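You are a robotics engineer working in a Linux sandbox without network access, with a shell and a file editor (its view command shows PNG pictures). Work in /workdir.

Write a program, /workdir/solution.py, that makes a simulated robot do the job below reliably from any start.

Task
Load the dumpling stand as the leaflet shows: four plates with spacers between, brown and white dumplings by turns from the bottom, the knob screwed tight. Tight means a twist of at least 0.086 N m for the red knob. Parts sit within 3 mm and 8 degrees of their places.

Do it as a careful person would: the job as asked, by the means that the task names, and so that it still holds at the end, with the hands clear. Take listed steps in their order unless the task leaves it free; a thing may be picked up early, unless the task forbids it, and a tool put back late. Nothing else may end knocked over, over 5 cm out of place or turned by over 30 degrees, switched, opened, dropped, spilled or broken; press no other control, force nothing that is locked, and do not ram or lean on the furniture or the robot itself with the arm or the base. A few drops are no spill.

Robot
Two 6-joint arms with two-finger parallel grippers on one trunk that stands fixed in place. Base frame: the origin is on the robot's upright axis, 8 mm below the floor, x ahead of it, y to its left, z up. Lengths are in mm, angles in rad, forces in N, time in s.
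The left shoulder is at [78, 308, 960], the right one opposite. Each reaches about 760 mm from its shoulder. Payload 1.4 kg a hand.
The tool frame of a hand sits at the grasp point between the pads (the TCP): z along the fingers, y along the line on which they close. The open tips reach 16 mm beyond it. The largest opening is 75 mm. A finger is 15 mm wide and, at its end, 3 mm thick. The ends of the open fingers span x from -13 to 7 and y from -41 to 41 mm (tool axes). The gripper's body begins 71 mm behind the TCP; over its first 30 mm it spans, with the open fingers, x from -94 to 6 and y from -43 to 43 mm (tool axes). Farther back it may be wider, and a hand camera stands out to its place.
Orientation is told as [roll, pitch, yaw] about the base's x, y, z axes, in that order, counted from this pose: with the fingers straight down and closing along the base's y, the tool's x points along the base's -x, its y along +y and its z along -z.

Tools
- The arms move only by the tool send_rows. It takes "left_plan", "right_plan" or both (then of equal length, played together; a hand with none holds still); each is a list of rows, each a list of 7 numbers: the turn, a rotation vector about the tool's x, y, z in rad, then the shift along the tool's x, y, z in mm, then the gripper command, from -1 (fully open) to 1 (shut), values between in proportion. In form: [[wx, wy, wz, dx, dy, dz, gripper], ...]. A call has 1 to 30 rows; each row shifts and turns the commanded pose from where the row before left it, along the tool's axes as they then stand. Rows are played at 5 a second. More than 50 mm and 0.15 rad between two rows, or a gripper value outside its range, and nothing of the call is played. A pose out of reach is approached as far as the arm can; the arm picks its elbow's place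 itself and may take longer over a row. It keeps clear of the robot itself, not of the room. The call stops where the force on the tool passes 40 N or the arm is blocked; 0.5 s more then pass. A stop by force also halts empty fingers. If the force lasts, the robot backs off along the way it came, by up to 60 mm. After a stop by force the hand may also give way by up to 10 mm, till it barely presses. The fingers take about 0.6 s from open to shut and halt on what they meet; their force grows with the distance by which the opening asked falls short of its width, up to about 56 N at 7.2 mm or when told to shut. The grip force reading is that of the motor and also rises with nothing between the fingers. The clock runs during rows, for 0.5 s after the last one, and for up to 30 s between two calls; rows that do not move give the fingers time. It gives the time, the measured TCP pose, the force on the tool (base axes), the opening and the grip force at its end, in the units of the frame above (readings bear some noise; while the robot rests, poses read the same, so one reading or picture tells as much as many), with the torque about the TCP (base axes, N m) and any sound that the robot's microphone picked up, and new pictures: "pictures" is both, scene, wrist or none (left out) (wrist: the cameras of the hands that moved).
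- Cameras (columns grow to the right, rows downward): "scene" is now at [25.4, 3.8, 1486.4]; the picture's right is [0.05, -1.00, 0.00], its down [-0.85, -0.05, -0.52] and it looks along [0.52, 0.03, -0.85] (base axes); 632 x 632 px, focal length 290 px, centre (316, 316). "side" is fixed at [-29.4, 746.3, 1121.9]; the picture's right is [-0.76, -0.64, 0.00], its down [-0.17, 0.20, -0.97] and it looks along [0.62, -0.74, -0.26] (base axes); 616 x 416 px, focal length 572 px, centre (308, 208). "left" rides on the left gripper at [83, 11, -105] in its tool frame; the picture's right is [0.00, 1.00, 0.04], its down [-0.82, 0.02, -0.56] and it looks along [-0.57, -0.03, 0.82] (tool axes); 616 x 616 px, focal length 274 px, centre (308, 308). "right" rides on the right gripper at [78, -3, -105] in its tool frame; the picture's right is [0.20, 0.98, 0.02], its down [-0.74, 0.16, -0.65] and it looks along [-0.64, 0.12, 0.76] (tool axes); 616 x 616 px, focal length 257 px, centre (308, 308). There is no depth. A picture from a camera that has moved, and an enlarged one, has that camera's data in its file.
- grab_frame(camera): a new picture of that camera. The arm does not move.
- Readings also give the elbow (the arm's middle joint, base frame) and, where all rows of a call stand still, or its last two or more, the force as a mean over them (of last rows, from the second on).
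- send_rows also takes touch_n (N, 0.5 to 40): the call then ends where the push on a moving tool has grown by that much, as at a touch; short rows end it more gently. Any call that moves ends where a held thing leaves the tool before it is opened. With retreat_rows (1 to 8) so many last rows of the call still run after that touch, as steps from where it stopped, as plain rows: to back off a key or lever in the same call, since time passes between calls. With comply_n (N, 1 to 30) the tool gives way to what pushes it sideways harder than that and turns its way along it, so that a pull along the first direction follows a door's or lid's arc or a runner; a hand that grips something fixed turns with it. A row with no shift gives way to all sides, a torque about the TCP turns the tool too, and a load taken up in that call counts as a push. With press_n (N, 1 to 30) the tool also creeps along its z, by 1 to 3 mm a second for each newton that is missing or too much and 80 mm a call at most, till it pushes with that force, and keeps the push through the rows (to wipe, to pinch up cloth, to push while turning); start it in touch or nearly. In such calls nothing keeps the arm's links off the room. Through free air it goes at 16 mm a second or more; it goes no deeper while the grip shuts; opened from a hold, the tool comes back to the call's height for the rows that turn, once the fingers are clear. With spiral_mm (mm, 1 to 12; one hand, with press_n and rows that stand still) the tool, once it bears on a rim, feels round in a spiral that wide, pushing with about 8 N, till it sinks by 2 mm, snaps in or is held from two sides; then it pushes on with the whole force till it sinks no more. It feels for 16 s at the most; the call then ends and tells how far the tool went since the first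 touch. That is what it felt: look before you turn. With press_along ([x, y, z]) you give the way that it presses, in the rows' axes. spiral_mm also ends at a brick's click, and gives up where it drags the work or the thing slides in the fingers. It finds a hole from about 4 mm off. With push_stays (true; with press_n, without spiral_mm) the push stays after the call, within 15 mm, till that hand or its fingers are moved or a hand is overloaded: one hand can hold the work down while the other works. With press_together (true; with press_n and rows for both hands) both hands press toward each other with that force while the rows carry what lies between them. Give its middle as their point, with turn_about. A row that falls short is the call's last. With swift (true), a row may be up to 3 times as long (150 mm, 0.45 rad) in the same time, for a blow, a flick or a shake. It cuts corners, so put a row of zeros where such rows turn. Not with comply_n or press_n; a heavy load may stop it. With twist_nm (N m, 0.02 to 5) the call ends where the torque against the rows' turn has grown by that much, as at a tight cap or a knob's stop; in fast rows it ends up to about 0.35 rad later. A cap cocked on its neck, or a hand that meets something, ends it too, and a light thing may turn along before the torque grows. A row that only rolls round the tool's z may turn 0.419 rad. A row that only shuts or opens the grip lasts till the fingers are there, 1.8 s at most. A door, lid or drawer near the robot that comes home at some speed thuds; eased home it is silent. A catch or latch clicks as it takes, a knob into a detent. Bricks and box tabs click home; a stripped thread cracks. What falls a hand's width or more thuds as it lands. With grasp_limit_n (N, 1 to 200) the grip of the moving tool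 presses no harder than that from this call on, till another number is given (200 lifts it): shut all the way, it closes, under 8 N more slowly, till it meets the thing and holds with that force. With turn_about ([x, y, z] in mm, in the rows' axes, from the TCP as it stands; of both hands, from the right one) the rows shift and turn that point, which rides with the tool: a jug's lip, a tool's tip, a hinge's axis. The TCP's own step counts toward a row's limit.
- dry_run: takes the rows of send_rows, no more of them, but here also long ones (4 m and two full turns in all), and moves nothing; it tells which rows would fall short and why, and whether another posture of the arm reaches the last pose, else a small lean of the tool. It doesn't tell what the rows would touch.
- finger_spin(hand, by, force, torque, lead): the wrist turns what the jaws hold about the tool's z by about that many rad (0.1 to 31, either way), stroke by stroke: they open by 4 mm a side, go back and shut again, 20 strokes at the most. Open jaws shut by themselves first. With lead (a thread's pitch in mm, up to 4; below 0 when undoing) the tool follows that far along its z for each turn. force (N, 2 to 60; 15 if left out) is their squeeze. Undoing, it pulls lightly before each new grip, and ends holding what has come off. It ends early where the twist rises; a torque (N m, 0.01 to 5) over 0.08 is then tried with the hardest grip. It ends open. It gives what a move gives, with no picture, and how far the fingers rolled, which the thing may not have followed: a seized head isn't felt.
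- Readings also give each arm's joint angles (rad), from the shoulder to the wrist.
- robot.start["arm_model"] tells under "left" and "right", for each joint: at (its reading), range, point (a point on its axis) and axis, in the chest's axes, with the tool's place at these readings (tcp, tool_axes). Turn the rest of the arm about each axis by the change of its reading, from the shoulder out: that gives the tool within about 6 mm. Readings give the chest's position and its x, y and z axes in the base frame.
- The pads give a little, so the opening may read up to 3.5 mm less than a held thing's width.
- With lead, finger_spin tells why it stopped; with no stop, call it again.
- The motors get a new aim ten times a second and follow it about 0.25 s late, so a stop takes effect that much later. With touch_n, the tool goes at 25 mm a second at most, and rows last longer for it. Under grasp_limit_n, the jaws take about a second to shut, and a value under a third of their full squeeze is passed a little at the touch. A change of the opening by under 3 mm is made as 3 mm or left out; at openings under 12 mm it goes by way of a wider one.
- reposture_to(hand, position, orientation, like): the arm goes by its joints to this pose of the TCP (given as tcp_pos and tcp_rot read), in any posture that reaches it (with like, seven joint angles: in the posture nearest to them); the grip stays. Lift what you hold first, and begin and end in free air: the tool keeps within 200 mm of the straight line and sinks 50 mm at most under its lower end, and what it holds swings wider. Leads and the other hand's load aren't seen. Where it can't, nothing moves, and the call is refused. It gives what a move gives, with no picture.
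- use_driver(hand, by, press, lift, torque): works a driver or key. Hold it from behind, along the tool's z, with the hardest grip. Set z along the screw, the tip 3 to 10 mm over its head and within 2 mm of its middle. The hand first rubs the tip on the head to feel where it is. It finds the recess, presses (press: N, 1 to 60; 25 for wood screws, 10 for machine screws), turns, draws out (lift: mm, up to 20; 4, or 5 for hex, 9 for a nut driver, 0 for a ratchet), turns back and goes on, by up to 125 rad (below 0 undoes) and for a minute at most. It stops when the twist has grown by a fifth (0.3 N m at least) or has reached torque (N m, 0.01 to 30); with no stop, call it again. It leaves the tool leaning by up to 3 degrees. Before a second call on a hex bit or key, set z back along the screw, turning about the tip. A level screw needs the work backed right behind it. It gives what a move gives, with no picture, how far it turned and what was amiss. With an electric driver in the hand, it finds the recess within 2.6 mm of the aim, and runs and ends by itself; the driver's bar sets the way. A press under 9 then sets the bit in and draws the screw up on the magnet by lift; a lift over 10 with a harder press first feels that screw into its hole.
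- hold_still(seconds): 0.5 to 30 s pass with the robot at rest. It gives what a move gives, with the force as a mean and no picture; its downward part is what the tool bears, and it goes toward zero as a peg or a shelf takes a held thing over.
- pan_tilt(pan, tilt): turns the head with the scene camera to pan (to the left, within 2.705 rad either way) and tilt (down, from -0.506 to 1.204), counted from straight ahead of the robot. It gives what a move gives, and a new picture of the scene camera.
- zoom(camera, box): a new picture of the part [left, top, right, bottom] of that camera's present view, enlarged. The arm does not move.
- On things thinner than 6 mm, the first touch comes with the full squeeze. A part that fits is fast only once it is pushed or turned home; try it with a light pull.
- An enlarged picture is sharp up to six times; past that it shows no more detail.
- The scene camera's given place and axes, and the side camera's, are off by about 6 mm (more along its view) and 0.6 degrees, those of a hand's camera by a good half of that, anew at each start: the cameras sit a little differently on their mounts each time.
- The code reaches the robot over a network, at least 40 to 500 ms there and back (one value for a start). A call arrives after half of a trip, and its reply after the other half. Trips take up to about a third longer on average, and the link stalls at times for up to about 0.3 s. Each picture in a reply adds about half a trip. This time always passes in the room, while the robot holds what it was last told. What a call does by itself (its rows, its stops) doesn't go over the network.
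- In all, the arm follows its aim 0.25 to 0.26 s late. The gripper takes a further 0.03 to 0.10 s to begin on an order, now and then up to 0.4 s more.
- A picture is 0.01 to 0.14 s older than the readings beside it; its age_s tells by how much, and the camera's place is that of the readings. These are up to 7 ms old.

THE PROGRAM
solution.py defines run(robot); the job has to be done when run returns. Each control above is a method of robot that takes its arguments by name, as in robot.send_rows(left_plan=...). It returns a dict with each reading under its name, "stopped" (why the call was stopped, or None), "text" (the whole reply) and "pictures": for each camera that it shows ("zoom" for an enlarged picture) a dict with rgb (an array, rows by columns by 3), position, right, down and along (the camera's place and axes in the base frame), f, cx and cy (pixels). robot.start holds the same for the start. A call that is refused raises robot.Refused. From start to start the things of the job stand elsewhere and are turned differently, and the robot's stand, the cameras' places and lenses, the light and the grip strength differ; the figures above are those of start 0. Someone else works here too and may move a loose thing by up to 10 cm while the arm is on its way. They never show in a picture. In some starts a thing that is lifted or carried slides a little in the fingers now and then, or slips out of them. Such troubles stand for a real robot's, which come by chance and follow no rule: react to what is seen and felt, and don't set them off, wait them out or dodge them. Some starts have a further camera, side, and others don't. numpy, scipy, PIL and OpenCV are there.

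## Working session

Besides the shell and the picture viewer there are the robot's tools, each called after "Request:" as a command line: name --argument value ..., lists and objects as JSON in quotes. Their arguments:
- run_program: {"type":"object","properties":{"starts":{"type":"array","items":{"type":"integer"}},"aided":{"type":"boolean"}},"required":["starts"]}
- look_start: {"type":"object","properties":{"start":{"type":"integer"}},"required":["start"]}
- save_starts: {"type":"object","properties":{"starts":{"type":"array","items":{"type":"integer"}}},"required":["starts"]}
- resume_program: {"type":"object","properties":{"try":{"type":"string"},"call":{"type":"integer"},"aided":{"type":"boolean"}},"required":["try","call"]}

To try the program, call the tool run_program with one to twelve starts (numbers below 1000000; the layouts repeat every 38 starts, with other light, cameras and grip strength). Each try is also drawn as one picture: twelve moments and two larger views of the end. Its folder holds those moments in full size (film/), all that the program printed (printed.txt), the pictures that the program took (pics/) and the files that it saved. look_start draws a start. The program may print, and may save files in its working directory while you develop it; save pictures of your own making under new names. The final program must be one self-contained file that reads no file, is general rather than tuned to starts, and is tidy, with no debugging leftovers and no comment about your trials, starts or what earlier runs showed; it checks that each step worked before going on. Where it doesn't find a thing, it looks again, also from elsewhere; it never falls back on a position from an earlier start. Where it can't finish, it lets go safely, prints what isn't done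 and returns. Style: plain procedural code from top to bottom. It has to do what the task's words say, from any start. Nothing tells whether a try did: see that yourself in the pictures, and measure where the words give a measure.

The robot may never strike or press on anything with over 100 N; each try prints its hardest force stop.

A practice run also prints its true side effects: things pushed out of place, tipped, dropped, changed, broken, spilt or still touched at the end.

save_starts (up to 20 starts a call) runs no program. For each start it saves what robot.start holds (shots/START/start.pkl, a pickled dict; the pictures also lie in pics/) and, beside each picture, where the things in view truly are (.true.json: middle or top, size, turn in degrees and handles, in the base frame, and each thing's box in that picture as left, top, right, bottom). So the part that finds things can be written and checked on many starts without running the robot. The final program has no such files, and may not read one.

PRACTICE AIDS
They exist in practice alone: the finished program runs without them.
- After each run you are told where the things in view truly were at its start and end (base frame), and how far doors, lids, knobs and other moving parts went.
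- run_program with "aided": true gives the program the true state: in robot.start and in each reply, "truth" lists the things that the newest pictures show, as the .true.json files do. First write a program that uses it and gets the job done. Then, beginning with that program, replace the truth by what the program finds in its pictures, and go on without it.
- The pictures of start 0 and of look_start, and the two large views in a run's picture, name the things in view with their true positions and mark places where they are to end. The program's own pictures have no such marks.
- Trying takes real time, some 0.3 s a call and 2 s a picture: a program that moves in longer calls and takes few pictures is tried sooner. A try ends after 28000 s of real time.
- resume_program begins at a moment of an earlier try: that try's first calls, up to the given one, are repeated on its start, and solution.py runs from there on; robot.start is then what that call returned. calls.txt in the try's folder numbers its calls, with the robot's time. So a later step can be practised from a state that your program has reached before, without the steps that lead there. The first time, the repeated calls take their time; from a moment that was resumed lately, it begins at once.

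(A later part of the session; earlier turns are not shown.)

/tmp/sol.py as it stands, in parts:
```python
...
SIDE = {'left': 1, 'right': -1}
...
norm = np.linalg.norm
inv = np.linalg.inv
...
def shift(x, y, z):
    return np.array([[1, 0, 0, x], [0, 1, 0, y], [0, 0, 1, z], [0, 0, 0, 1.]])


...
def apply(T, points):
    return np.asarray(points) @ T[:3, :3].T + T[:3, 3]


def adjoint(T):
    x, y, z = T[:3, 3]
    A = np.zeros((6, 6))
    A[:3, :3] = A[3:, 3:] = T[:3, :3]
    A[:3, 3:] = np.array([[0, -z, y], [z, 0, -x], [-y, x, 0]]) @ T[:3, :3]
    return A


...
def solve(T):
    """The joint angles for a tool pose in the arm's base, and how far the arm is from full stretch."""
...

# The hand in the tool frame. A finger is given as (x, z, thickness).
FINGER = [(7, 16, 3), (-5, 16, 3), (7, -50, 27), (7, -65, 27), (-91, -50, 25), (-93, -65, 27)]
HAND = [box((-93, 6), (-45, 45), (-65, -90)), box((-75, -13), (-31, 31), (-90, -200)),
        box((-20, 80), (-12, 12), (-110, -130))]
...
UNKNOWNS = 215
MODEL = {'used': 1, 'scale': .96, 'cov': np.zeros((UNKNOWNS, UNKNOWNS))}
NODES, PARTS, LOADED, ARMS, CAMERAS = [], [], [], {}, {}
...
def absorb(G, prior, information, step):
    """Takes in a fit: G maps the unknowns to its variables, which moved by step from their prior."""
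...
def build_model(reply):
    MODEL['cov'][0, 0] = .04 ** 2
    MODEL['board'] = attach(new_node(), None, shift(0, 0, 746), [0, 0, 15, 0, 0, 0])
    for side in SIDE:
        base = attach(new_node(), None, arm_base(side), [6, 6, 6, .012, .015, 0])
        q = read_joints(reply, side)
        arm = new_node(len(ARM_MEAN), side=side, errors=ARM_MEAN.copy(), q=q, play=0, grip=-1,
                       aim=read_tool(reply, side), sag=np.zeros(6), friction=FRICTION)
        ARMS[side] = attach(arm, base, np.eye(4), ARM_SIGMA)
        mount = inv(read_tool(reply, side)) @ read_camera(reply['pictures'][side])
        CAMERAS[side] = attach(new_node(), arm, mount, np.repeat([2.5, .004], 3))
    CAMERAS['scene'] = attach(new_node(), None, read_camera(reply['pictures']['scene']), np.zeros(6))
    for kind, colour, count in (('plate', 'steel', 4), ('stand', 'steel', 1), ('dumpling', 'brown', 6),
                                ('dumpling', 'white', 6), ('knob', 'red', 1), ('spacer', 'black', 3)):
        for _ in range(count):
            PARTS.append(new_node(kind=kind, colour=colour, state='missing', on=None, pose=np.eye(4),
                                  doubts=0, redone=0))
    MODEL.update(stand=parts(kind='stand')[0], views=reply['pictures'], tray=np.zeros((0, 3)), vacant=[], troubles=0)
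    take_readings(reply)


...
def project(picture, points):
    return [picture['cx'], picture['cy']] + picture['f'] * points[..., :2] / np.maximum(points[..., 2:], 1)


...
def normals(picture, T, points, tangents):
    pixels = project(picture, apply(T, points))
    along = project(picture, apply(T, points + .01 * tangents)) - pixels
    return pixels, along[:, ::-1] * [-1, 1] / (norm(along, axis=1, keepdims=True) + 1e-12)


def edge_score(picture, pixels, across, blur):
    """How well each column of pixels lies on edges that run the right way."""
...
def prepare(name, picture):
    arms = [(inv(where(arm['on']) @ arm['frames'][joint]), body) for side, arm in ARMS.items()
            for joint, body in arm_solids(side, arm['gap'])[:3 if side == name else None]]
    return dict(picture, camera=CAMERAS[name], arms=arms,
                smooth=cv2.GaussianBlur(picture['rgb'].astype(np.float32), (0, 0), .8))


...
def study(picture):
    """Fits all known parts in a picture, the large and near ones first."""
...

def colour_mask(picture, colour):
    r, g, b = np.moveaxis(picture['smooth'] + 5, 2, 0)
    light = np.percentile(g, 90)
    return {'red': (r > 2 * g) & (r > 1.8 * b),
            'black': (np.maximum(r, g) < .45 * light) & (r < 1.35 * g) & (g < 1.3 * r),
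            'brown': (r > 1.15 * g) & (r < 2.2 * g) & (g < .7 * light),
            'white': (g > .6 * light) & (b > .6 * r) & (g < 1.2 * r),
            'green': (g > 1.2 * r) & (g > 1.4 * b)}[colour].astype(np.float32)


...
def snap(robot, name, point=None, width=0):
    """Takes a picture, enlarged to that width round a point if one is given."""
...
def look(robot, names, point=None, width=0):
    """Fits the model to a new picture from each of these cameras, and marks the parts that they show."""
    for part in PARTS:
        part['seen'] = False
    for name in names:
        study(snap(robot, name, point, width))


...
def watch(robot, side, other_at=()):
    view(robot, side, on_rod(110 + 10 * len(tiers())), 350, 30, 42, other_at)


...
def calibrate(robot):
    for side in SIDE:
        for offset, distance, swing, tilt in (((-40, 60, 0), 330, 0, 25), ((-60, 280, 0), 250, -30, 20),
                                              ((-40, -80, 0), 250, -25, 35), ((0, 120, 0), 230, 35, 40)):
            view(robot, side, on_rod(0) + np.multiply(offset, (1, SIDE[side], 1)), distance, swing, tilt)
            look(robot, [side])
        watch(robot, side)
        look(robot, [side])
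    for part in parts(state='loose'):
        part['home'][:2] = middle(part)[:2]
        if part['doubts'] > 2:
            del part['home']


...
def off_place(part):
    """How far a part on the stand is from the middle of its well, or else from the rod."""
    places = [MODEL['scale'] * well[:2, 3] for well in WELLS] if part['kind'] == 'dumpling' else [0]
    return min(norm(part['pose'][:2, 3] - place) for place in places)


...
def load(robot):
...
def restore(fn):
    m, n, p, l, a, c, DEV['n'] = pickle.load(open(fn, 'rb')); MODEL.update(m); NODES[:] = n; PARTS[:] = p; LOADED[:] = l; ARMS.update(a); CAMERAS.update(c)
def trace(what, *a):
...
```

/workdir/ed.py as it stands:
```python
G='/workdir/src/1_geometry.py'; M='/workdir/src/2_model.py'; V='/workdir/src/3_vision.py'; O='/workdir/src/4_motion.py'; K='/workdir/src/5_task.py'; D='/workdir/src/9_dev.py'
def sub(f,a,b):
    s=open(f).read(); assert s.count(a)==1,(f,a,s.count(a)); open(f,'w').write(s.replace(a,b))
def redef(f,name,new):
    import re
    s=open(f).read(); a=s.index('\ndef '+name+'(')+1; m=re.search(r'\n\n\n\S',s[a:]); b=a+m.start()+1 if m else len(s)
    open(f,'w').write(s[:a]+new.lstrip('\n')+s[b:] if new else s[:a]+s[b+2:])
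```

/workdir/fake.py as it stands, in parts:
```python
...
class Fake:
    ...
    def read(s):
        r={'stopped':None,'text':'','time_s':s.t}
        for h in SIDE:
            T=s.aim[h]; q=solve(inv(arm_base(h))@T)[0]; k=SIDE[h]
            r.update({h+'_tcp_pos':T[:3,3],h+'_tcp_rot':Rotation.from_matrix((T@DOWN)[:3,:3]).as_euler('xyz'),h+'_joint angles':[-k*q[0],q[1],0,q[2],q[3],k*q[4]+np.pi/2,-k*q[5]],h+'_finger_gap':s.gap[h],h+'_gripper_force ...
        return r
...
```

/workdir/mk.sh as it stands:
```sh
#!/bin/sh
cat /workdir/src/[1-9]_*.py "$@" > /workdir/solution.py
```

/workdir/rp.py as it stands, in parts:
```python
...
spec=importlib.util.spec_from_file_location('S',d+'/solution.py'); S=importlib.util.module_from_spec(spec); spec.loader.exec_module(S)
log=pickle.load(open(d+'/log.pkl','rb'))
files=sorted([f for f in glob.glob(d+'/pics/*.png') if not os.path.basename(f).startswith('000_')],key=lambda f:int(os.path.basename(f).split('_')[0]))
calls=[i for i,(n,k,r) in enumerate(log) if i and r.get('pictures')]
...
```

```bash
cd /tmp && cat > /tmp/t2.py <<'EOF'
import sol,glob
from sol import *
sol.trace=lambda *a:None
def geo(gap,TIP):
    P=[];Tn=[]
    for sg in (1,-1):
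        c=(np.array(TIP,float)+[0,gap/2,0])*[1,sg,1]
        for a,b in zip(c[::2],c[1::2]): P.append(np.linspace(a,b,8)); Tn.append(np.tile((b-a)/norm(b-a),(8,1)))
    return np.vstack(P),np.vstack(Tn)
R=[];ims=[]
for d in sorted(glob.glob('/workdir/runs/059_*')):
    cs=sorted(glob.glob(d+'/c*.pkl')); restore(cs[2]); log=pickle.load(open(d+'/log.pkl','rb'))
    files=sorted([f for f in glob.glob(d+'/pics/*.png') if not os.path.basename(f).startswith('000_')],key=lambda f:int(os.path.basename(f).split('_')[0]))
    calls=[i for i,(n,k,r) in enumerate(log) if i and r.get('pictures')]; fn=dict(zip(calls,files)); out=[]
    for side in SIDE:
        pics=[prepare(side,dict(log[i][2]['pictures'][side],rgb=cv2.imread(fn[i])[...,::-1].copy())) for i in calls if i<=28 and side in log[i][2]['pictures']]
        P,Tn=geo(75,[(-3,0,16),(5,0,16),(7,.6,16),(7,2.4,16)]); T=inv(CAMERAS[side]['pose']); across=normals(pics[0],T,P,Tn)[1]; rays=apply(T,P); best=np.zeros(3)
        for blur,step,n in ((1.5,.8,12),(.7,.15,8)):
            moves=best+step*np.array(list(itertools.product(range(-n,n+1),repeat=3)))
            sc=sum(edge_score(p,project(p,rays[:,None]+moves),across,blur) for p in pics)/len(pics); best=moves[sc.argmax()]
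        r=[]
        for a in np.arange(2,8,.25):
            for b in np.arange(8,26,.25):
                px,ac=normals(pics[0],shift(*best)@T,*geo(75,[(7,a,14),(7,b,-2)]))
                r.append((sum(edge_score(p,px[:,None],ac,.7)[0] for p in pics)/5,a,b))
        R.append((sc.max(),*max(r)))
print(np.array(R).T)
EOF
python3 t2.py
```

```text
[[0.71 0.68 0.74 0.68 0.69 0.71 0.69 0.61 0.76 0.61 0.64 0.72 0.68 0.75 0.7  0.68 0.75 0.73 0.66 0.69 0.75 0.8  0.67 0.69]
 [0.49 0.45 0.45 0.45 0.43 0.52 0.46 0.41 0.48 0.44 0.42 0.43 0.39 0.42 0.4  0.32 0.43 0.45 0.48 0.45 0.39 0.56 0.46 0.39]
 [2.   2.25 2.   2.   2.   2.5  2.   2.   2.   2.   2.   2.   2.   2.25 2.   2.   2.   2.   2.   2.   2.   2.25 2.   2.  ]
 [8.   8.   8.   8.   8.   8.   8.   8.   8.   8.   8.   8.   8.   8.   8.   8.   8.   8.   8.   8.   8.   8.   8.   8.  ]]
```

```bash
cd /tmp && sed -i 's/np.arange(2,8,.25)/np.arange(0,5,.2)/; s/np.arange(8,26,.25)/np.arange(0,9,.2)/' t2.py && python3 t2.py
```

```text
[[0.71 0.68 0.74 0.68 0.69 0.71 0.69 0.61 0.76 0.61 0.64 0.72 0.68 0.75 0.7  0.68 0.75 0.73 0.66 0.69 0.75 0.8  0.67 0.69]
 [0.88 0.81 0.85 0.88 0.85 0.85 0.82 0.82 0.88 0.83 0.83 0.84 0.82 0.84 0.85 0.8  0.85 0.88 0.86 0.85 0.77 0.91 0.83 0.82]
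 [2.4  2.8  2.8  2.8  2.6  3.   2.8  2.8  2.4  2.6  2.2  2.8  2.4  2.8  2.6  2.8  2.6  2.6  2.6  2.6  3.   2.8  2.6  2.8 ]
 [5.4  5.8  5.4  5.4  5.6  5.8  5.6  5.6  5.2  5.4  5.2  5.4  5.   5.6  5.2  5.2  5.4  5.4  5.2  5.4  5.6  5.8  5.4  5.6 ]]
```

```bash
cd /workdir && cat > /tmp/e.py <<'EOF'
from ed import *
sub(G,"""# The hand in the tool frame. A finger is given as (x, z, thickness).
FINGER = [(7, 16, 3), (-5, 16, 3), (7, -50, 27), (7, -65, 27), (-91, -50, 25), (-93, -65, 27)]
""","""# The hand in the tool frame. A finger is given as (x, z, thickness), the outline of its tip as seen when open.
FINGER = [(7, 16, 3), (-5, 16, 3), (7, -50, 27), (7, -65, 27), (-91, -50, 25), (-93, -65, 27)]
FINGERTIP = [((-3, 37.5, 16), (5, 37.5, 16)), ((6.7, 38.1, 15.7), (6.7, 39.9, 15.7)), ((7, 40.2, 13.5), (7, 43, -2.5))]
""")
sub(V,'''def colour_mask(''','''def find_fingertips(pictures):
    """Measures where a hand's camera sits against the open fingertips that show in all its pictures."""
    camera = pictures[0]['camera']
    edges = np.vstack([FINGERTIP, np.multiply(FINGERTIP, (1, -1, 1))])
    points = np.vstack([np.linspace(a, b, 8) for a, b in edges])
    across = normals(pictures[0], inv(camera['pose']), points, np.repeat(edges[:, 1] - edges[:, 0], 8, 0))[1]
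    rays, best = apply(inv(camera['pose']), points), np.zeros(3)
    for blur, step, n in ((1.5, .8, 12), (.7, .15, 8)):
        moves = best + step * np.array(list(itertools.product(range(-n, n + 1), repeat=3)))
        scores = np.mean([edge_score(picture, project(picture, rays[:, None] + moves), across, blur)
                          for picture in pictures], axis=0)
        best = moves[scores.argmax()]
    trace('note', 'fingertips', best, scores.max())
    if scores.max() > .4:
        G = -adjoint(shift(*-rays.mean(0)))[:3] @ np.eye(UNKNOWNS)[camera['at']]
        prior, information = G @ MODEL['cov'] @ G.T, np.diag(1 / np.square([.2, .3, .8]))
        absorb(G, prior, information, np.linalg.solve(inv(prior) + information, information @ best))


def colour_mask(''')
sub(K,"""    for side in SIDE:
        for offset, distance, swing, tilt in""","""    \"\"\"Has each hand look at the parts from several postures, which shows up the errors of its arm and camera.\"\"\"
    for side in SIDE:
        pictures = []
        for offset, distance, swing, tilt in""")
sub(K,"""distance, swing, tilt)
            look(robot, [side])
        watch(robot, side)
        look(robot, [side])
""","""distance, swing, tilt)
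            pictures.append(snap(robot, side))
            study(pictures[-1])
        find_fingertips(pictures)
        watch(robot, side)
        look(robot, [side])
""")
EOF
PYTHONPATH=. python3 /tmp/e.py; ./mk.sh; cp solution.py /tmp/sol.py; cd /tmp; cat > t.py <<'EOF'
import sol,glob
from sol import *
O=[]
sol.trace=lambda *a:O.append(a[2:]) if a[0]=='note' else None
for d in sorted(glob.glob('/workdir/runs/059_*')):
    cs=sorted(glob.glob(d+'/c*.pkl')); restore(cs[2]); log=pickle.load(open(d+'/log.pkl','rb'))
    files=sorted([f for f in glob.glob(d+'/pics/*.png') if not os.path.basename(f).startswith('000_')],key=lambda f:int(os.path.basename(f).split('_')[0]))
    calls=[i for i,(n,k,r) in enumerate(log) if i and r.get('pictures')]; fn=dict(zip(calls,files)); O.clear()
    for side in SIDE:
        pics=[prepare(side,dict(log[i][2]['pictures'][side],rgb=cv2.imread(fn[i])[...,::-1].copy())) for i in calls if i<=28 and side in log[i][2]['pictures']]
        find_fingertips(pics[:4]); find_fingertips(pics[4:])
    print(d[-11:],*[f'{a} {b:.2f}' for a,b in O])
EOF
python3 t.py
```

```text
59_start101 [-0.15 -2.4   0.  ] 0.76 [ 0.15 -0.15 -0.5 ] 0.76 [-0.65  0.65 -1.45] 0.70 [-0.15  0.   -0.65] 0.80
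59_start103 [ 0.8   2.4  -3.55] 0.77 [-0.15 -0.15 -1.65] 0.77 [ 0.65 -1.45 -0.95] 0.72 [ 0.   -0.15 -0.65] 0.84
059_start77 [0.95 0.   1.3 ] 0.77 [0.   0.15 0.8 ] 0.66 [ 0.5   0.95 -0.8 ] 0.73 [ 0.15 -0.45  0.15] 0.82
059_start78 [ 0.8   4.65 -1.95] 0.73 [-0.15  0.15  0.  ] 0.71 [ 1.9  -2.25  1.75] 0.64 [ 0.15 -0.15  0.45] 0.82
059_start79 [0.35 1.3  0.1 ] 0.79 [ 0.15  0.15 -0.3 ] 0.75 [0.15 0.3  0.15] 0.65 [ 0.  -0.3  0.3] 0.78
059_start80 [-0.35 -0.95 -0.85] 0.69 [-0.15  0.   -0.5 ] 0.65 [ 0.3   1.25 -1.9 ] 0.74 [ 0.   -0.15 -0.2 ] 0.83
059_start84 [ 0.5  2.4 -0.8] 0.72 [-0.15  0.    0.  ] 0.71 [ 0.35  0.   -1.45] 0.77 [ 0.15 -0.15 -0.5 ] 0.81
059_start86 [ 0.65  3.2  -1.45] 0.75 [0.15 0.   0.3 ] 0.69 [ 2.05 -0.3   1.2 ] 0.69 [0.15 0.15 0.3 ] 0.83
059_start89 [ 0.5   0.15 -0.65] 0.78 [ 0.   0.  -0.2] 0.72 [ 0.35 -0.3  -0.65] 0.75 [ 0.15 -0.15 -0.2 ] 0.84
059_start90 [-0.65 -1.3   1.3 ] 0.75 [ 0.    0.2  -0.05] 0.54 [-0.3  -4.65  0.5 ] 0.70 [ 0.   -0.3  -0.35] 0.85
059_start95 [ 0.8   3.85 -0.8 ] 0.74 [-0.15  0.15  0.5 ] 0.80 [ 0.    1.75 -1.15] 0.83 [ 0.    0.   -0.35] 0.86
059_start99 [-1.9  -4.45  0.75] 0.73 [-0.15  0.    0.  ] 0.67 [ 0.95 -4.    0.3 ] 0.70 [ 0.15 -0.3  -0.35] 0.81
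```

```bash
cd /tmp; cat > t.py <<'EOF'
import sol,glob,re
from sol import *
for d in sorted(glob.glob('/workdir/runs/%s_*'%sys.argv[1])):
    L=open(d+'/trace.txt').read().split('\n'); o=[]
    for k in (4,9,14,19):
        n=[int(l[1:].split()[0]) for l in L if f'STEP {k} ' in l][0]; restore(d+'/c%04d.pkl'%n)
        o+=[off_place(p) for p in LOADED[-3:]]
    f=[float(l.split()[7]) for l in L if re.search('NOTE final (br|wh)',l)]
    print(d[-8:],' '.join('%.1f'%x for x in o),'|',' '.join('%.1f'%x for x in f))
EOF
cp t.py /workdir/offs.py; python3 t.py 059
```

```text
start101 0.9 0.9 0.6 1.0 0.8 0.6 0.7 1.2 1.0 0.2 0.3 0.5 | 1.1 0.5 0.6 1.0 0.8 0.7 0.5 0.6 1.4 2.7 2.6 0.9
start103 0.5 0.5 0.6 0.9 0.5 0.3 0.8 0.9 0.8 0.6 0.8 0.5 | 0.3 0.5 0.5 0.2 0.0 0.6 1.1 0.8 0.1 0.8 0.1 0.7
_start77 1.5 0.4 1.3 1.5 0.3 0.4 0.5 0.9 0.2 0.1 0.2 0.1 | 1.4 0.6 1.4 1.8 0.3 0.3 0.5 1.1 0.7 0.2 0.3 0.3
_start78 1.0 0.5 0.9 1.4 1.0 1.2 1.5 0.6 0.2 1.1 0.6 0.4 | 1.7 0.4 0.6 1.7 1.0 1.4 1.2 0.7 0.3 1.0 0.9 0.6
_start79 0.6 0.4 1.0 0.8 0.6 0.4 1.3 0.2 0.5 0.3 0.1 0.6 | 1.1 0.5 1.3 1.0 0.5 0.4 1.7 0.3 0.3 0.6 0.6 0.6
_start80 0.3 0.3 0.5 1.2 0.9 0.4 0.9 1.1 0.5 1.0 0.4 0.5 | 0.7 0.4 0.0 2.2 0.9 1.0 1.0 1.1 0.2 0.9 0.6 1.1
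_start84 0.9 0.4 0.4 0.5 0.3 0.3 0.8 0.4 0.3 0.6 0.3 0.3 | 0.5 0.3 0.5 0.6 0.4 0.7 0.4 0.2 0.5 0.9 0.4 1.4
_start86 0.9 0.6 0.2 1.1 0.8 0.6 1.4 0.3 0.2 0.8 0.6 0.8 | 0.9 0.4 0.5 1.9 0.8 0.7 1.6 0.4 0.4 0.4 0.4 1.4
_start89 0.8 0.4 0.2 0.6 0.6 0.4 1.0 0.2 0.5 0.2 0.9 0.6 | 1.7 1.6 2.1 0.5 0.4 1.1 0.4 0.5 0.6 0.7 1.1 1.0
_start90 0.7 0.7 0.8 0.9 0.7 0.3 0.8 0.3 0.4 2.6 3.0 1.4 | 0.4 0.9 1.1 3.1 0.7 0.8 2.1 1.4 0.1 2.9 3.2 1.9
_start95 0.6 0.3 0.5 1.6 0.5 0.6 1.5 0.2 0.4 1.1 0.4 0.9 | 0.6 0.8 0.9 1.7 0.2 0.6 1.5 0.1 0.1 0.7 0.5 1.2
_start99 0.4 0.2 0.8 0.4 0.2 0.4 0.6 1.0 0.7 2.3 1.6 1.1 | 1.4 0.1 0.8 1.6 0.4 0.3 0.7 1.3 0.4 2.5 1.7 1.0
```

```bash
cd /workdir && ./mk.sh && python3 -m py_compile solution.py && rm -rf src_v9 && cp -r src src_v9; df -h /workdir | tail -1
```

```text
/dev/vda        252G   24G   58G  30% /
```

Request:
run_program --starts '[80,86,90,99,101,78,81,82,85,87,91,93]' --aided true

```text
start 80: the program ran to its end; ended at 1932 s after 1402 calls; force stops 0; side effects: none; picture: runs/060_start80/film.png
truly, at the start (base frame, mm): stand foot middle [517.0, -38.0, 841.0], turned -88.0 degrees; steamer plate middle [588.0, 99.0, 760.0], turned -69.0 degrees; brown dumpling middle [487.0, -393.0, 770.0], turned -87.0 degrees; brown dumpling middle [423.0, -403.0, 770.0], turned -164.0 degrees; brown dumpling middle [369.0, -387.0, 770.0], turned -63.0 degrees; black spacer middle [412.0, 27.0, 759.0], turned 0.0 degrees; steamer plate middle [627.0, 254.0, 760.0], turned 6.0 degrees; white dumpling middle [498.0, -256.0, 770.0], turned 72.0 degrees; white dumpling middle [443.0, -242.0, 770.0], turned -16.0 degrees; white dumpling middle [364.0, -246.0, 770.0], turned -124.0 degrees; black spacer middle [408.0, -45.0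, 759.0], turned -162.0 degrees; steamer plate middle [426.0, 148.0, 760.0], turned -53.0 degrees; brown dumpling middle [498.0, -339.0, 770.0], turned 143.0 degrees; brown dumpling middle [446.0, -326.0, 770.0], turned -45.0 degrees; brown dumpling middle [381.0, -322.0, 770.0], turned 32.0 degrees; black spacer middle [392.0, -99.0, 759.0], turned -22.0 degrees
truly, at the end (base frame, mm): stand foot middle [515.0, -31.0, 841.0], turned -102.0 degrees; steamer plate middle [515.0, -32.0, 864.0], turned 106.0 degrees; brown dumpling middle [487.0, -5.0, 786.0], turned -103.0 degrees; brown dumpling middle [551.0, -22.0, 786.0], turned 60.0 degrees; brown dumpling middle [506.0, -69.0, 873.0], turned 14.0 degrees; black spacer middle [515.0, -31.0, 799.0], turned -39.0 degrees; steamer plate middle [515.0, -31.0, 821.0], turned -136.0 degrees; white dumpling middle [551.0, -21.0, 917.0], turned -56.0 degrees; white dumpling middle [551.0, -22.0, 830.0], turned -150.0 degrees; white dumpling middle [505.0, -69.0, 917.0], turned -53.0 degrees; black spacer middle [515.0, -31.0, 886.0], turned -159.0 degrees; steamer plate middle [515.0, -32.0, 908.0], turned 106.0 degrees; brown dumpling middle [506.0, -69.0, 786.0], turned -158.0 degrees; brown dumpling middle [552.0, -21.0, 873.0], turned -156.0 degrees; brown dumpling middle [488.0, -5.0, 873.0], turned 64.0 degrees; black spacer middle [515.0, -31.0, 842.0], turned -8.0 degrees

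start 86: the program ran to its end; ended at 2394 s after 1549 calls; force stops 0; side effects: stand dumpling broken; picture: runs/060_start86/film.png
truly, at the start (base frame, mm): stand foot middle [463.0, 113.0, 828.0], turned -82.0 degrees; steamer plate middle [508.0, 281.0, 749.0], turned -116.0 degrees; brown dumpling middle [502.0, -232.0, 759.0], turned -37.0 degrees; brown dumpling middle [449.0, -227.0, 759.0], turned -53.0 degrees; brown dumpling middle [376.0, -225.0, 759.0], turned 170.0 degrees; black spacer middle [365.0, 178.0, 748.0], turned 167.0 degrees; steamer plate middle [528.0, 443.0, 749.0], turned -177.0 degrees; white dumpling middle [508.0, -105.0, 759.0], turned -157.0 degrees; white dumpling middle [449.0, -90.0, 759.0], turned -89.0 degrees; white dumpling middle [367.0, -101.0, 759.0], turned 172.0 degrees; black spacer middle [376.0, 103.0, 748.0], turned 166.0 degrees; steamer plate middle [356.0, 295.0, 749.0], turned 101.0 degrees; brown dumpling middle [490.0, -151.0, 759.0], turned 1.0 degrees; brown dumpling middle [433.0, -164.0, 759.0], turned -84.0 degrees; brown dumpling middle [376.0, -149.0, 759.0], turned -2.0 degrees; black spacer middle [385.0, 55.0, 748.0], turned 75.0 degrees
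truly, at the end (base frame, mm): stand foot middle [478.0, 122.0, 828.0], turned -97.0 degrees; steamer plate middle [478.0, 122.0, 808.0], turned 115.0 degrees; brown dumpling middle [511.0, 137.0, 860.0], turned -150.0 degrees; brown dumpling middle [511.0, 138.0, 775.0], turned -153.0 degrees; brown dumpling middle [448.0, 143.0, 860.0], turned 126.0 degrees; black spacer middle [478.0, 123.0, 830.0], turned 161.0 degrees; steamer plate middle [477.0, 122.0, 851.0], turned -5.0 degrees; white dumpling middle [512.0, 138.0, 902.0], turned 68.0 degrees; white dumpling middle [475.0, 86.0, 817.0], turned -64.0 degrees; white dumpling middle [475.0, 84.0, 902.0], turned 164.0 degrees; black spacer middle [478.0, 123.0, 787.0], turned -175.0 degrees; steamer plate middle [478.0, 122.0, 766.0], turned -4.0 degrees; brown dumpling middle [476.0, 85.0, 775.0], turned -13.0 degrees; brown dumpling middle [448.0, 143.0, 775.0], turned -102.0 degrees; brown dumpling middle [474.0, 87.0, 860.0], turned -23.0 degrees; black spacer middle [478.0, 122.0, 872.0], turned 13.0 degrees

start 90: the program ran to its end; ended at 2137 s after 1512 calls; force stops 0; side effects: none; picture: runs/060_start90/film.png
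truly, at the start (base frame, mm): stand foot middle [467.0, -103.0, 848.0], turned -76.0 degrees; steamer plate middle [496.0, 87.0, 765.0], turned -49.0 degrees; brown dumpling middle [520.0, -423.0, 775.0], turned 160.0 degrees; brown dumpling middle [434.0, -423.0, 775.0], turned -23.0 degrees; brown dumpling middle [365.0, -431.0, 775.0], turned -25.0 degrees; black spacer middle [351.0, -33.0, 764.0], turned -3.0 degrees; steamer plate middle [494.0, 252.0, 765.0], turned -142.0 degrees; white dumpling middle [513.0, -303.0, 775.0], turned -123.0 degrees; white dumpling middle [425.0, -301.0, 775.0], turned -120.0 degrees; white dumpling middle [358.0, -309.0, 775.0], turned 62.0 degrees; black spacer middle [344.0, -77.0, 764.0], turned 134.0 degrees; steamer plate middle [346.0, 96.0, 765.0], turned -79.0 degrees; brown dumpling middle [507.0, -353.0, 775.0], turned 27.0 degrees; brown dumpling middle [432.0, -357.0, 775.0], turned -23.0 degrees; brown dumpling middle [369.0, -362.0, 775.0], turned -34.0 degrees; black spacer middle [346.0, -145.0, 764.0], turned 5.0 degrees
truly, at the end (base frame, mm): stand foot middle [466.0, -101.0, 848.0], turned -79.0 degrees; steamer plate middle [467.0, -101.0, 827.0], turned -134.0 degrees; brown dumpling middle [503.0, -91.0, 881.0], turned 42.0 degrees; brown dumpling middle [503.0, -90.0, 791.0], turned -133.0 degrees; brown dumpling middle [458.0, -140.0, 791.0], turned 63.0 degrees; black spacer middle [467.0, -101.0, 805.0], turned -85.0 degrees; steamer plate middle [466.0, -102.0, 782.0], turned 108.0 degrees; white dumpling middle [436.0, -76.0, 926.0], turned -106.0 degrees; white dumpling middle [458.0, -140.0, 836.0], turned -105.0 degrees; white dumpling middle [459.0, -138.0, 926.0], turned 60.0 degrees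; black spacer middle [467.0, -101.0, 849.0], turned 123.0 degrees; steamer plate middle [466.0, -102.0, 917.0], turned 108.0 degrees; brown dumpling middle [456.0, -139.0, 881.0], turned 29.0 degrees; brown dumpling middle [437.0, -77.0, 791.0], turned -39.0 degrees; brown dumpling middle [438.0, -76.0, 881.0], turned -62.0 degrees; black spacer middle [467.0, -101.0, 894.0], turned -26.0 degrees
Not sure: a white dumpling may be out of its place.

start 99: the program ran to its end; ended at 2190 s after 1509 calls; force stops 0; side effects: none; picture: runs/060_start99/film.png
truly, at the start (base frame, mm): stand foot middle [524.0, -77.0, 846.0], turned -108.0 degrees; steamer plate middle [595.0, 115.0, 763.0], turned -117.0 degrees; brown dumpling middle [553.0, -413.0, 774.0], turned 178.0 degrees; brown dumpling middle [498.0, -404.0, 774.0], turned 60.0 degrees; brown dumpling middle [445.0, -407.0, 774.0], turned -17.0 degrees; black spacer middle [436.0, -1.0, 762.0], turned -119.0 degrees; steamer plate middle [598.0, 283.0, 763.0], turned 117.0 degrees; white dumpling middle [559.0, -299.0, 774.0], turned -86.0 degrees; white dumpling middle [498.0, -291.0, 774.0], turned 80.0 degrees; white dumpling middle [439.0, -296.0, 774.0], turned 45.0 degrees; black spacer middle [437.0, -67.0, 762.0], turned 67.0 degrees; steamer plate middle [440.0, 132.0, 763.0], turned 153.0 degrees; brown dumpling middle [567.0, -351.0, 774.0], turned -20.0 degrees; brown dumpling middle [493.0, -356.0, 774.0], turned 145.0 degrees; brown dumpling middle [426.0, -350.0, 774.0], turned 164.0 degrees; black spacer middle [431.0, -124.0, 762.0], turned -128.0 degrees
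truly, at the end (base frame, mm): stand foot middle [522.0, -89.0, 846.0], turned -122.0 degrees; steamer plate middle [522.0, -89.0, 780.0], turned 100.0 degrees; brown dumpling middle [561.0, -82.0, 790.0], turned 38.0 degrees; brown dumpling middle [498.0, -58.0, 879.0], turned 73.0 degrees; brown dumpling middle [509.0, -125.0, 790.0], turned 17.0 degrees; black spacer middle [522.0, -89.0, 892.0], turned 120.0 degrees; steamer plate middle [522.0, -88.0, 825.0], turned -22.0 degrees; white dumpling middle [558.0, -82.0, 923.0], turned 154.0 degrees; white dumpling middle [507.0, -124.0, 834.0], turned 93.0 degrees; white dumpling middle [498.0, -59.0, 834.0], turned 46.0 degrees; black spacer middle [522.0, -88.0, 803.0], turned 55.0 degrees; steamer plate middle [522.0, -89.0, 914.0], turned -19.0 degrees; brown dumpling middle [507.0, -124.0, 879.0], turned -30.0 degrees; brown dumpling middle [561.0, -83.0, 879.0], turned 57.0 degrees; brown dumpling middle [497.0, -60.0, 790.0], turned 177.0 degrees; black spacer middle [523.0, -88.0, 847.0], turned -165.0 degrees

start 101: the program ran to its end; ended at 2090 s after 1453 calls; force stops 0; side effects: none; picture: runs/060_start101/film.png
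truly, at the start (base frame, mm): stand foot middle [478.0, -217.0, 848.0], turned 70.0 degrees; steamer plate middle [507.0, -14.0, 764.0], turned -71.0 degrees; brown dumpling middle [376.0, -558.0, 775.0], turned -75.0 degrees; brown dumpling middle [300.0, -530.0, 775.0], turned 47.0 degrees; brown dumpling middle [248.0, -515.0, 775.0], turned 74.0 degrees; black spacer middle [321.0, -113.0, 763.0], turned -152.0 degrees; steamer plate middle [540.0, 143.0, 764.0], turned 95.0 degrees; white dumpling middle [415.0, -419.0, 775.0], turned -38.0 degrees; white dumpling middle [348.0, -404.0, 775.0], turned 116.0 degrees; white dumpling middle [264.0, -389.0, 775.0], turned -72.0 degrees; black spacer middle [323.0, -153.0, 763.0], turned -161.0 degrees; steamer plate middle [357.0, 2.0, 764.0], turned -70.0 degrees; brown dumpling middle [379.0, -499.0, 775.0], turned -131.0 degrees; brown dumpling middle [317.0, -479.0, 775.0], turned 141.0 degrees; brown dumpling middle [245.0, -466.0, 775.0], turned 110.0 degrees; black spacer middle [294.0, -229.0, 763.0], turned -44.0 degrees
truly, at the end (base frame, mm): stand foot middle [474.0, -210.0, 848.0], turned 54.0 degrees; steamer plate middle [473.0, -210.0, 917.0], turned 83.0 degrees; brown dumpling middle [513.0, -215.0, 791.0], turned -160.0 degrees; brown dumpling middle [513.0, -216.0, 881.0], turned 19.0 degrees; brown dumpling middle [461.0, -173.0, 881.0], turned -171.0 degrees; black spacer middle [475.0, -210.0, 804.0], turned -161.0 degrees; steamer plate middle [474.0, -210.0, 782.0], turned -37.0 degrees; white dumpling middle [513.0, -214.0, 836.0], turned 152.0 degrees; white dumpling middle [449.0, -241.0, 836.0], turned -146.0 degrees; white dumpling middle [449.0, -241.0, 926.0], turned 33.0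 degrees; black spacer middle [475.0, -210.0, 849.0], turned 114.0 degrees; steamer plate middle [473.0, -210.0, 872.0], turned -160.0 degrees; brown dumpling middle [459.0, -173.0, 791.0], turned -150.0 degrees; brown dumpling middle [450.0, -241.0, 791.0], turned -112.0 degrees; brown dumpling middle [448.0, -240.0, 881.0], turned 60.0 degrees; black spacer middle [475.0, -210.0, 894.0], turned -35.0 degrees

start 78: the program ran to its end; ended at 1968 s after 1342 calls; force stops 0; side effects: none; picture: runs/060_start78/film.png
truly, at the start (base frame, mm): stand foot middle [441.0, -99.0, 836.0], turned -100.0 degrees; steamer plate middle [520.0, 76.0, 753.0], turned -120.0 degrees; brown dumpling middle [478.0, -453.0, 763.0], turned -51.0 degrees; brown dumpling middle [411.0, -462.0, 763.0], turned 123.0 degrees; brown dumpling middle [346.0, -452.0, 763.0], turned 135.0 degrees; black spacer middle [356.0, -38.0, 752.0], turned 4.0 degrees; steamer plate middle [520.0, 223.0, 753.0], turned -82.0 degrees; white dumpling middle [496.0, -305.0, 763.0], turned 73.0 degrees; white dumpling middle [418.0, -303.0, 763.0], turned -58.0 degrees; white dumpling middle [358.0, -300.0, 763.0], turned -122.0 degrees; black spacer middle [362.0, -99.0, 752.0], turned 55.0 degrees; steamer plate middle [366.0, 78.0, 753.0], turned -134.0 degrees; brown dumpling middle [501.0, -384.0, 763.0], turned 81.0 degrees; brown dumpling middle [425.0, -370.0, 763.0], turned -171.0 degrees; brown dumpling middle [365.0, -370.0, 763.0], turned -109.0 degrees; black spacer middle [368.0, -153.0, 752.0], turned 26.0 degrees
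truly, at the end (base frame, mm): stand foot middle [453.0, -104.0, 836.0], turned -113.0 degrees; steamer plate middle [453.0, -104.0, 815.0], turned 100.0 degrees; brown dumpling middle [441.0, -140.0, 780.0], turned -1.0 degrees; brown dumpling middle [426.0, -75.0, 780.0], turned 143.0 degrees; brown dumpling middle [427.0, -75.0, 869.0], turned -173.0 degrees; black spacer middle [453.0, -104.0, 882.0], turned -4.0 degrees; steamer plate middle [453.0, -104.0, 860.0], turned 101.0 degrees; white dumpling middle [440.0, -141.0, 825.0], turned 109.0 degrees; white dumpling middle [491.0, -97.0, 825.0], turned 171.0 degrees; white dumpling middle [441.0, -141.0, 914.0], turned -135.0 degrees; black spacer middle [453.0, -103.0, 793.0], turned 35.0 degrees; steamer plate middle [452.0, -104.0, 771.0], turned 101.0 degrees; brown dumpling middle [491.0, -96.0, 869.0], turned -32.0 degrees; brown dumpling middle [491.0, -96.0, 780.0], turned 75.0 degrees; brown dumpling middle [440.0, -141.0, 869.0], turned -30.0 degrees; black spacer middle [453.0, -103.0, 838.0], turned -6.0 degrees

start 81: the program ran to its end; ended at 2182 s after 1475 calls; force stops 0; side effects: none; picture: runs/060_start81/film.png
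truly, at the start (base frame, mm): stand foot middle [534.0, 130.0, 845.0], turned -159.0 degrees; steamer plate middle [563.0, 328.0, 765.0], turned -11.0 degrees; brown dumpling middle [598.0, -237.0, 775.0], turned 37.0 degrees; brown dumpling middle [548.0, -256.0, 775.0], turned 43.0 degrees; brown dumpling middle [478.0, -242.0, 775.0], turned 83.0 degrees; black spacer middle [416.0, 182.0, 764.0], turned 36.0 degrees; steamer plate middle [533.0, 470.0, 765.0], turned 174.0 degrees; white dumpling middle [603.0, -97.0, 775.0], turned 151.0 degrees; white dumpling middle [531.0, -94.0, 775.0], turned -60.0 degrees; white dumpling middle [474.0, -104.0, 775.0], turned 131.0 degrees; black spacer middle [442.0, 130.0, 764.0], turned -129.0 degrees; steamer plate middle [400.0, 308.0, 765.0], turned -128.0 degrees; brown dumpling middle [616.0, -177.0, 775.0], turned 174.0 degrees; brown dumpling middle [546.0, -176.0, 775.0], turned -178.0 degrees; brown dumpling middle [464.0, -179.0, 775.0], turned -31.0 degrees; black spacer middle [447.0, 62.0, 764.0], turned -180.0 degrees
truly, at the end (base frame, mm): stand foot middle [532.0, 133.0, 845.0], turned -167.0 degrees; steamer plate middle [532.0, 132.0, 910.0], turned -121.0 degrees; brown dumpling middle [532.0, 97.0, 877.0], turned 40.0 degrees; brown dumpling middle [565.0, 150.0, 876.0], turned -67.0 degrees; brown dumpling middle [564.0, 151.0, 791.0], turned -13.0 degrees; black spacer middle [532.0, 134.0, 846.0], turned 13.0 degrees; steamer plate middle [532.0, 133.0, 868.0], turned -2.0 degrees; white dumpling middle [565.0, 153.0, 834.0], turned 17.0 degrees; white dumpling middle [500.0, 151.0, 919.0], turned -107.0 degrees; white dumpling middle [500.0, 153.0, 834.0], turned 119.0 degrees; black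 spacer middle [532.0, 134.0, 803.0], turned -130.0 degrees; steamer plate middle [532.0, 133.0, 782.0], turned 119.0 degrees; brown dumpling middle [500.0, 153.0, 876.0], turned -171.0 degrees; brown dumpling middle [532.0, 96.0, 791.0], turned -131.0 degrees; brown dumpling middle [500.0, 152.0, 791.0], turned -59.0 degrees; black spacer middle [532.0, 134.0, 889.0], turned 140.0 degrees

start 82: the program ran to its end; ended at 2235 s after 1406 calls; force stops 0; side effects: none; picture: runs/060_start82/film.png
truly, at the start (base frame, mm): stand foot middle [427.0, -101.0, 841.0], turned -111.0 degrees; steamer plate middle [484.0, 67.0, 761.0], turned 81.0 degrees; brown dumpling middle [455.0, -468.0, 771.0], turned -15.0 degrees; brown dumpling middle [396.0, -485.0, 771.0], turned -121.0 degrees; brown dumpling middle [341.0, -468.0, 771.0], turned 132.0 degrees; black spacer middle [334.0, -44.0, 760.0], turned 153.0 degrees; steamer plate middle [491.0, 214.0, 761.0], turned -113.0 degrees; white dumpling middle [479.0, -351.0, 771.0], turned 120.0 degrees; white dumpling middle [400.0, -344.0, 771.0], turned 132.0 degrees; white dumpling middle [332.0, -330.0, 771.0], turned 24.0 degrees; black spacer middle [332.0, -114.0, 760.0], turned -42.0 degrees; steamer plate middle [334.0, 74.0, 761.0], turned 41.0 degrees; brown dumpling middle [460.0, -417.0, 771.0], turned 155.0 degrees; brown dumpling middle [411.0, -406.0, 771.0], turned -12.0 degrees; brown dumpling middle [330.0, -409.0, 771.0], turned 171.0 degrees; black spacer middle [336.0, -161.0, 760.0], turned -7.0 degrees
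truly, at the end (base frame, mm): stand foot middle [424.0, -99.0, 841.0], turned -116.0 degrees; steamer plate middle [425.0, -100.0, 821.0], turned -7.0 degrees; brown dumpling middle [395.0, -76.0, 873.0], turned -6.0 degrees; brown dumpling middle [459.0, -85.0, 787.0], turned 150.0 degrees; brown dumpling middle [420.0, -137.0, 787.0], turned -151.0 degrees; black spacer middle [425.0, -99.0, 843.0], turned 140.0 degrees; steamer plate middle [425.0, -100.0, 778.0], turned 114.0 degrees; white dumpling middle [420.0, -137.0, 830.0], turned -177.0 degrees; white dumpling middle [460.0, -84.0, 830.0], turned 17.0 degrees; white dumpling middle [392.0, -78.0, 917.0], turned 96.0 degrees; black spacer middle [424.0, -99.0, 800.0], turned -36.0 degrees; steamer plate middle [425.0, -99.0, 864.0], turned -128.0 degrees; brown dumpling middle [460.0, -84.0, 873.0], turned 42.0 degrees; brown dumpling middle [395.0, -78.0, 787.0], turned -6.0 degrees; brown dumpling middle [420.0, -136.0, 873.0], turned -80.0 degrees; black spacer middle [425.0, -99.0, 886.0], turned -39.0 degrees

start 85: the program ran to its end; ended at 2348 s after 1417 calls; force stops 0; side effects: none; picture: runs/060_start85/film.png
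truly, at the start (base frame, mm): stand foot middle [538.0, -32.0, 841.0], turned -112.0 degrees; steamer plate middle [598.0, 114.0, 758.0], turned 76.0 degrees; brown dumpling middle [415.0, -216.0, 768.0], turned 82.0 degrees; brown dumpling middle [492.0, -206.0, 768.0], turned -39.0 degrees; brown dumpling middle [554.0, -221.0, 768.0], turned -141.0 degrees; black spacer middle [438.0, 16.0, 757.0], turned -146.0 degrees; steamer plate middle [598.0, 263.0, 758.0], turned -156.0 degrees; white dumpling middle [398.0, -326.0, 768.0], turned -59.0 degrees; white dumpling middle [466.0, -347.0, 768.0], turned -143.0 degrees; white dumpling middle [516.0, -356.0, 768.0], turned -175.0 degrees; black spacer middle [430.0, -52.0, 757.0], turned -152.0 degrees; steamer plate middle [435.0, 128.0, 758.0], turned 119.0 degrees; brown dumpling middle [399.0, -278.0, 768.0], turned 125.0 degrees; brown dumpling middle [476.0, -275.0, 768.0], turned -137.0 degrees; brown dumpling middle [546.0, -283.0, 768.0], turned -9.0 degrees; black spacer middle [427.0, -97.0, 757.0], turned -59.0 degrees
truly, at the end (base frame, mm): stand foot middle [534.0, -30.0, 841.0], turned -125.0 degrees; steamer plate middle [534.0, -31.0, 864.0], turned -18.0 degrees; brown dumpling middle [524.0, -68.0, 784.0], turned 112.0 degrees; brown dumpling middle [508.0, -3.0, 784.0], turned -49.0 degrees; brown dumpling middle [571.0, -22.0, 873.0], turned 96.0 degrees; black spacer middle [535.0, -30.0, 797.0], turned -173.0 degrees; steamer plate middle [534.0, -31.0, 909.0], turned -14.0 degrees; white dumpling middle [524.0, -68.0, 918.0], turned -22.0 degrees; white dumpling middle [508.0, -2.0, 829.0], turned -141.0 degrees; white dumpling middle [505.0, -4.0, 918.0], turned -170.0 degrees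; black spacer middle [535.0, -30.0, 842.0], turned -152.0 degrees; steamer plate middle [534.0, -31.0, 775.0], turned -15.0 degrees; brown dumpling middle [523.0, -68.0, 873.0], turned -158.0 degrees; brown dumpling middle [571.0, -20.0, 784.0], turned 87.0 degrees; brown dumpling middle [508.0, -3.0, 873.0], turned 15.0 degrees; black spacer middle [535.0, -30.0, 886.0], turned -110.0 degrees

start 87: the program ran to its end; ended at 1988 s after 1377 calls; force stops 0; side effects: none; picture: runs/060_start87/film.png
truly, at the start (base frame, mm): stand foot middle [539.0, -97.0, 836.0], turned -98.0 degrees; steamer plate middle [543.0, 88.0, 754.0], turned 48.0 degrees; brown dumpling middle [479.0, -413.0, 765.0], turned -31.0 degrees; brown dumpling middle [418.0, -395.0, 765.0], turned -117.0 degrees; brown dumpling middle [356.0, -407.0, 765.0], turned 65.0 degrees; black spacer middle [380.0, -20.0, 753.0], turned 141.0 degrees; steamer plate middle [548.0, 253.0, 754.0], turned -119.0 degrees; white dumpling middle [513.0, -299.0, 765.0], turned 121.0 degrees; white dumpling middle [443.0, -295.0, 765.0], turned 36.0 degrees; white dumpling middle [364.0, -272.0, 765.0], turned 89.0 degrees; black spacer middle [370.0, -67.0, 753.0], turned 131.0 degrees; steamer plate middle [395.0, 99.0, 754.0], turned 104.0 degrees; brown dumpling middle [494.0, -368.0, 765.0], turned -155.0 degrees; brown dumpling middle [439.0, -349.0, 765.0], turned -138.0 degrees; brown dumpling middle [384.0, -335.0, 765.0], turned 64.0 degrees; black spacer middle [372.0, -120.0, 753.0], turned -107.0 degrees
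truly, at the end (base frame, mm): stand foot middle [538.0, -95.0, 836.0], turned -102.0 degrees; steamer plate middle [538.0, -95.0, 859.0], turned -129.0 degrees; brown dumpling middle [509.0, -71.0, 868.0], turned -56.0 degrees; brown dumpling middle [509.0, -70.0, 780.0], turned -151.0 degrees; brown dumpling middle [573.0, -82.0, 868.0], turned 0.0 degrees; black spacer middle [539.0, -94.0, 793.0], turned 130.0 degrees; steamer plate middle [538.0, -95.0, 815.0], turned 109.0 degrees; white dumpling middle [530.0, -133.0, 824.0], turned 153.0 degrees; white dumpling middle [574.0, -82.0, 824.0], turned -84.0 degrees; white dumpling middle [533.0, -132.0, 912.0], turned 166.0 degrees; black spacer middle [538.0, -94.0, 837.0], turned 142.0 degrees; steamer plate middle [538.0, -95.0, 771.0], turned -11.0 degrees; brown dumpling middle [532.0, -133.0, 868.0], turned -125.0 degrees; brown dumpling middle [531.0, -132.0, 780.0], turned -107.0 degrees; brown dumpling middle [573.0, -83.0, 780.0], turned -90.0 degrees; black spacer middle [539.0, -94.0, 881.0], turned -149.0 degrees

start 91: the program ran to its end; ended at 2488 s after 1442 calls; force stops 0; side effects: none; picture: runs/060_start91/film.png
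truly, at the start (base frame, mm): stand foot middle [594.0, -73.0, 846.0], turned 86.0 degrees; steamer plate middle [620.0, 110.0, 765.0], turned -101.0 degrees; brown dumpling middle [638.0, -412.0, 776.0], turned -132.0 degrees; brown dumpling middle [572.0, -405.0, 776.0], turned -171.0 degrees; brown dumpling middle [514.0, -425.0, 776.0], turned -148.0 degrees; black spacer middle [473.0, -22.0, 764.0], turned 22.0 degrees; steamer plate middle [594.0, 281.0, 765.0], turned -157.0 degrees; white dumpling middle [634.0, -277.0, 776.0], turned -130.0 degrees; white dumpling middle [574.0, -282.0, 776.0], turned -109.0 degrees; white dumpling middle [507.0, -286.0, 776.0], turned 101.0 degrees; black spacer middle [493.0, -79.0, 764.0], turned -67.0 degrees; steamer plate middle [466.0, 114.0, 765.0], turned -71.0 degrees; brown dumpling middle [620.0, -346.0, 776.0], turned -22.0 degrees; brown dumpling middle [573.0, -340.0, 776.0], turned -86.0 degrees; brown dumpling middle [505.0, -339.0, 776.0], turned -112.0 degrees; black spacer middle [493.0, -130.0, 764.0], turned 1.0 degrees
truly, at the end (base frame, mm): stand foot middle [592.0, -71.0, 846.0], turned 77.0 degrees; steamer plate middle [592.0, -71.0, 869.0], turned 104.0 degrees; brown dumpling middle [583.0, -107.0, 791.0], turned -69.0 degrees; brown dumpling middle [566.0, -45.0, 791.0], turned -143.0 degrees; brown dumpling middle [628.0, -62.0, 791.0], turned 101.0 degrees; black spacer middle [593.0, -70.0, 847.0], turned -23.0 degrees; steamer plate middle [592.0, -71.0, 912.0], turned 105.0 degrees; white dumpling middle [566.0, -44.0, 921.0], turned -136.0 degrees; white dumpling middle [567.0, -43.0, 835.0], turned -114.0 degrees; white dumpling middle [628.0, -62.0, 921.0], turned -18.0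 degrees; black spacer middle [593.0, -70.0, 804.0], turned -101.0 degrees; steamer plate middle [592.0, -71.0, 826.0], turned 103.0 degrees; brown dumpling middle [629.0, -63.0, 878.0], turned -148.0 degrees; brown dumpling middle [566.0, -44.0, 878.0], turned -73.0 degrees; brown dumpling middle [582.0, -107.0, 878.0], turned -88.0 degrees; black spacer middle [593.0, -71.0, 890.0], turned -33.0 degrees

start 93: the program ran to its end; ended at 1860 s after 1311 calls; force stops 0; side effects: none; picture: runs/060_start93/film.png
truly, at the start (base frame, mm): stand foot middle [445.0, -35.0, 851.0], turned -97.0 degrees; steamer plate middle [531.0, 143.0, 767.0], turned -17.0 degrees; brown dumpling middle [420.0, -389.0, 777.0], turned 137.0 degrees; brown dumpling middle [353.0, -378.0, 777.0], turned 32.0 degrees; brown dumpling middle [272.0, -356.0, 777.0], turned 129.0 degrees; black spacer middle [360.0, 76.0, 766.0], turned -171.0 degrees; steamer plate middle [569.0, 316.0, 767.0], turned 18.0 degrees; white dumpling middle [447.0, -234.0, 777.0], turned 12.0 degrees; white dumpling middle [389.0, -231.0, 777.0], turned -149.0 degrees; white dumpling middle [310.0, -231.0, 777.0], turned 145.0 degrees; black spacer middle [342.0, 0.0, 766.0], turned -32.0 degrees; steamer plate middle [384.0, 174.0, 767.0], turned 160.0 degrees; brown dumpling middle [451.0, -318.0, 777.0], turned -95.0 degrees; brown dumpling middle [352.0, -296.0, 777.0], turned -74.0 degrees; brown dumpling middle [301.0, -293.0, 777.0], turned 147.0 degrees; black spacer middle [340.0, -60.0, 766.0], turned 19.0 degrees
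truly, at the end (base frame, mm): stand foot middle [438.0, -34.0, 851.0], turned -109.0 degrees; steamer plate middle [438.0, -34.0, 920.0], turned -129.0 degrees; brown dumpling middle [474.0, -22.0, 794.0], turned 17.0 degrees; brown dumpling middle [432.0, -73.0, 794.0], turned 123.0 degrees; brown dumpling middle [429.0, -73.0, 884.0], turned -100.0 degrees; black spacer middle [438.0, -33.0, 807.0], turned -180.0 degrees; steamer plate middle [438.0, -34.0, 830.0], turned -131.0 degrees; white dumpling middle [430.0, -73.0, 839.0], turned -2.0 degrees; white dumpling middle [408.0, -9.0, 839.0], turned -107.0 degrees; white dumpling middle [430.0, -73.0, 930.0], turned 117.0 degrees; black spacer middle [438.0, -34.0, 898.0], turned -31.0 degrees; steamer plate middle [438.0, -34.0, 875.0], turned -11.0 degrees; brown dumpling middle [408.0, -9.0, 794.0], turned -118.0 degrees; brown dumpling middle [474.0, -21.0, 884.0], turned 102.0 degrees; brown dumpling middle [407.0, -8.0, 884.0], turned 77.0 degrees; black spacer middle [438.0, -34.0, 852.0], turned -14.0 degrees
```

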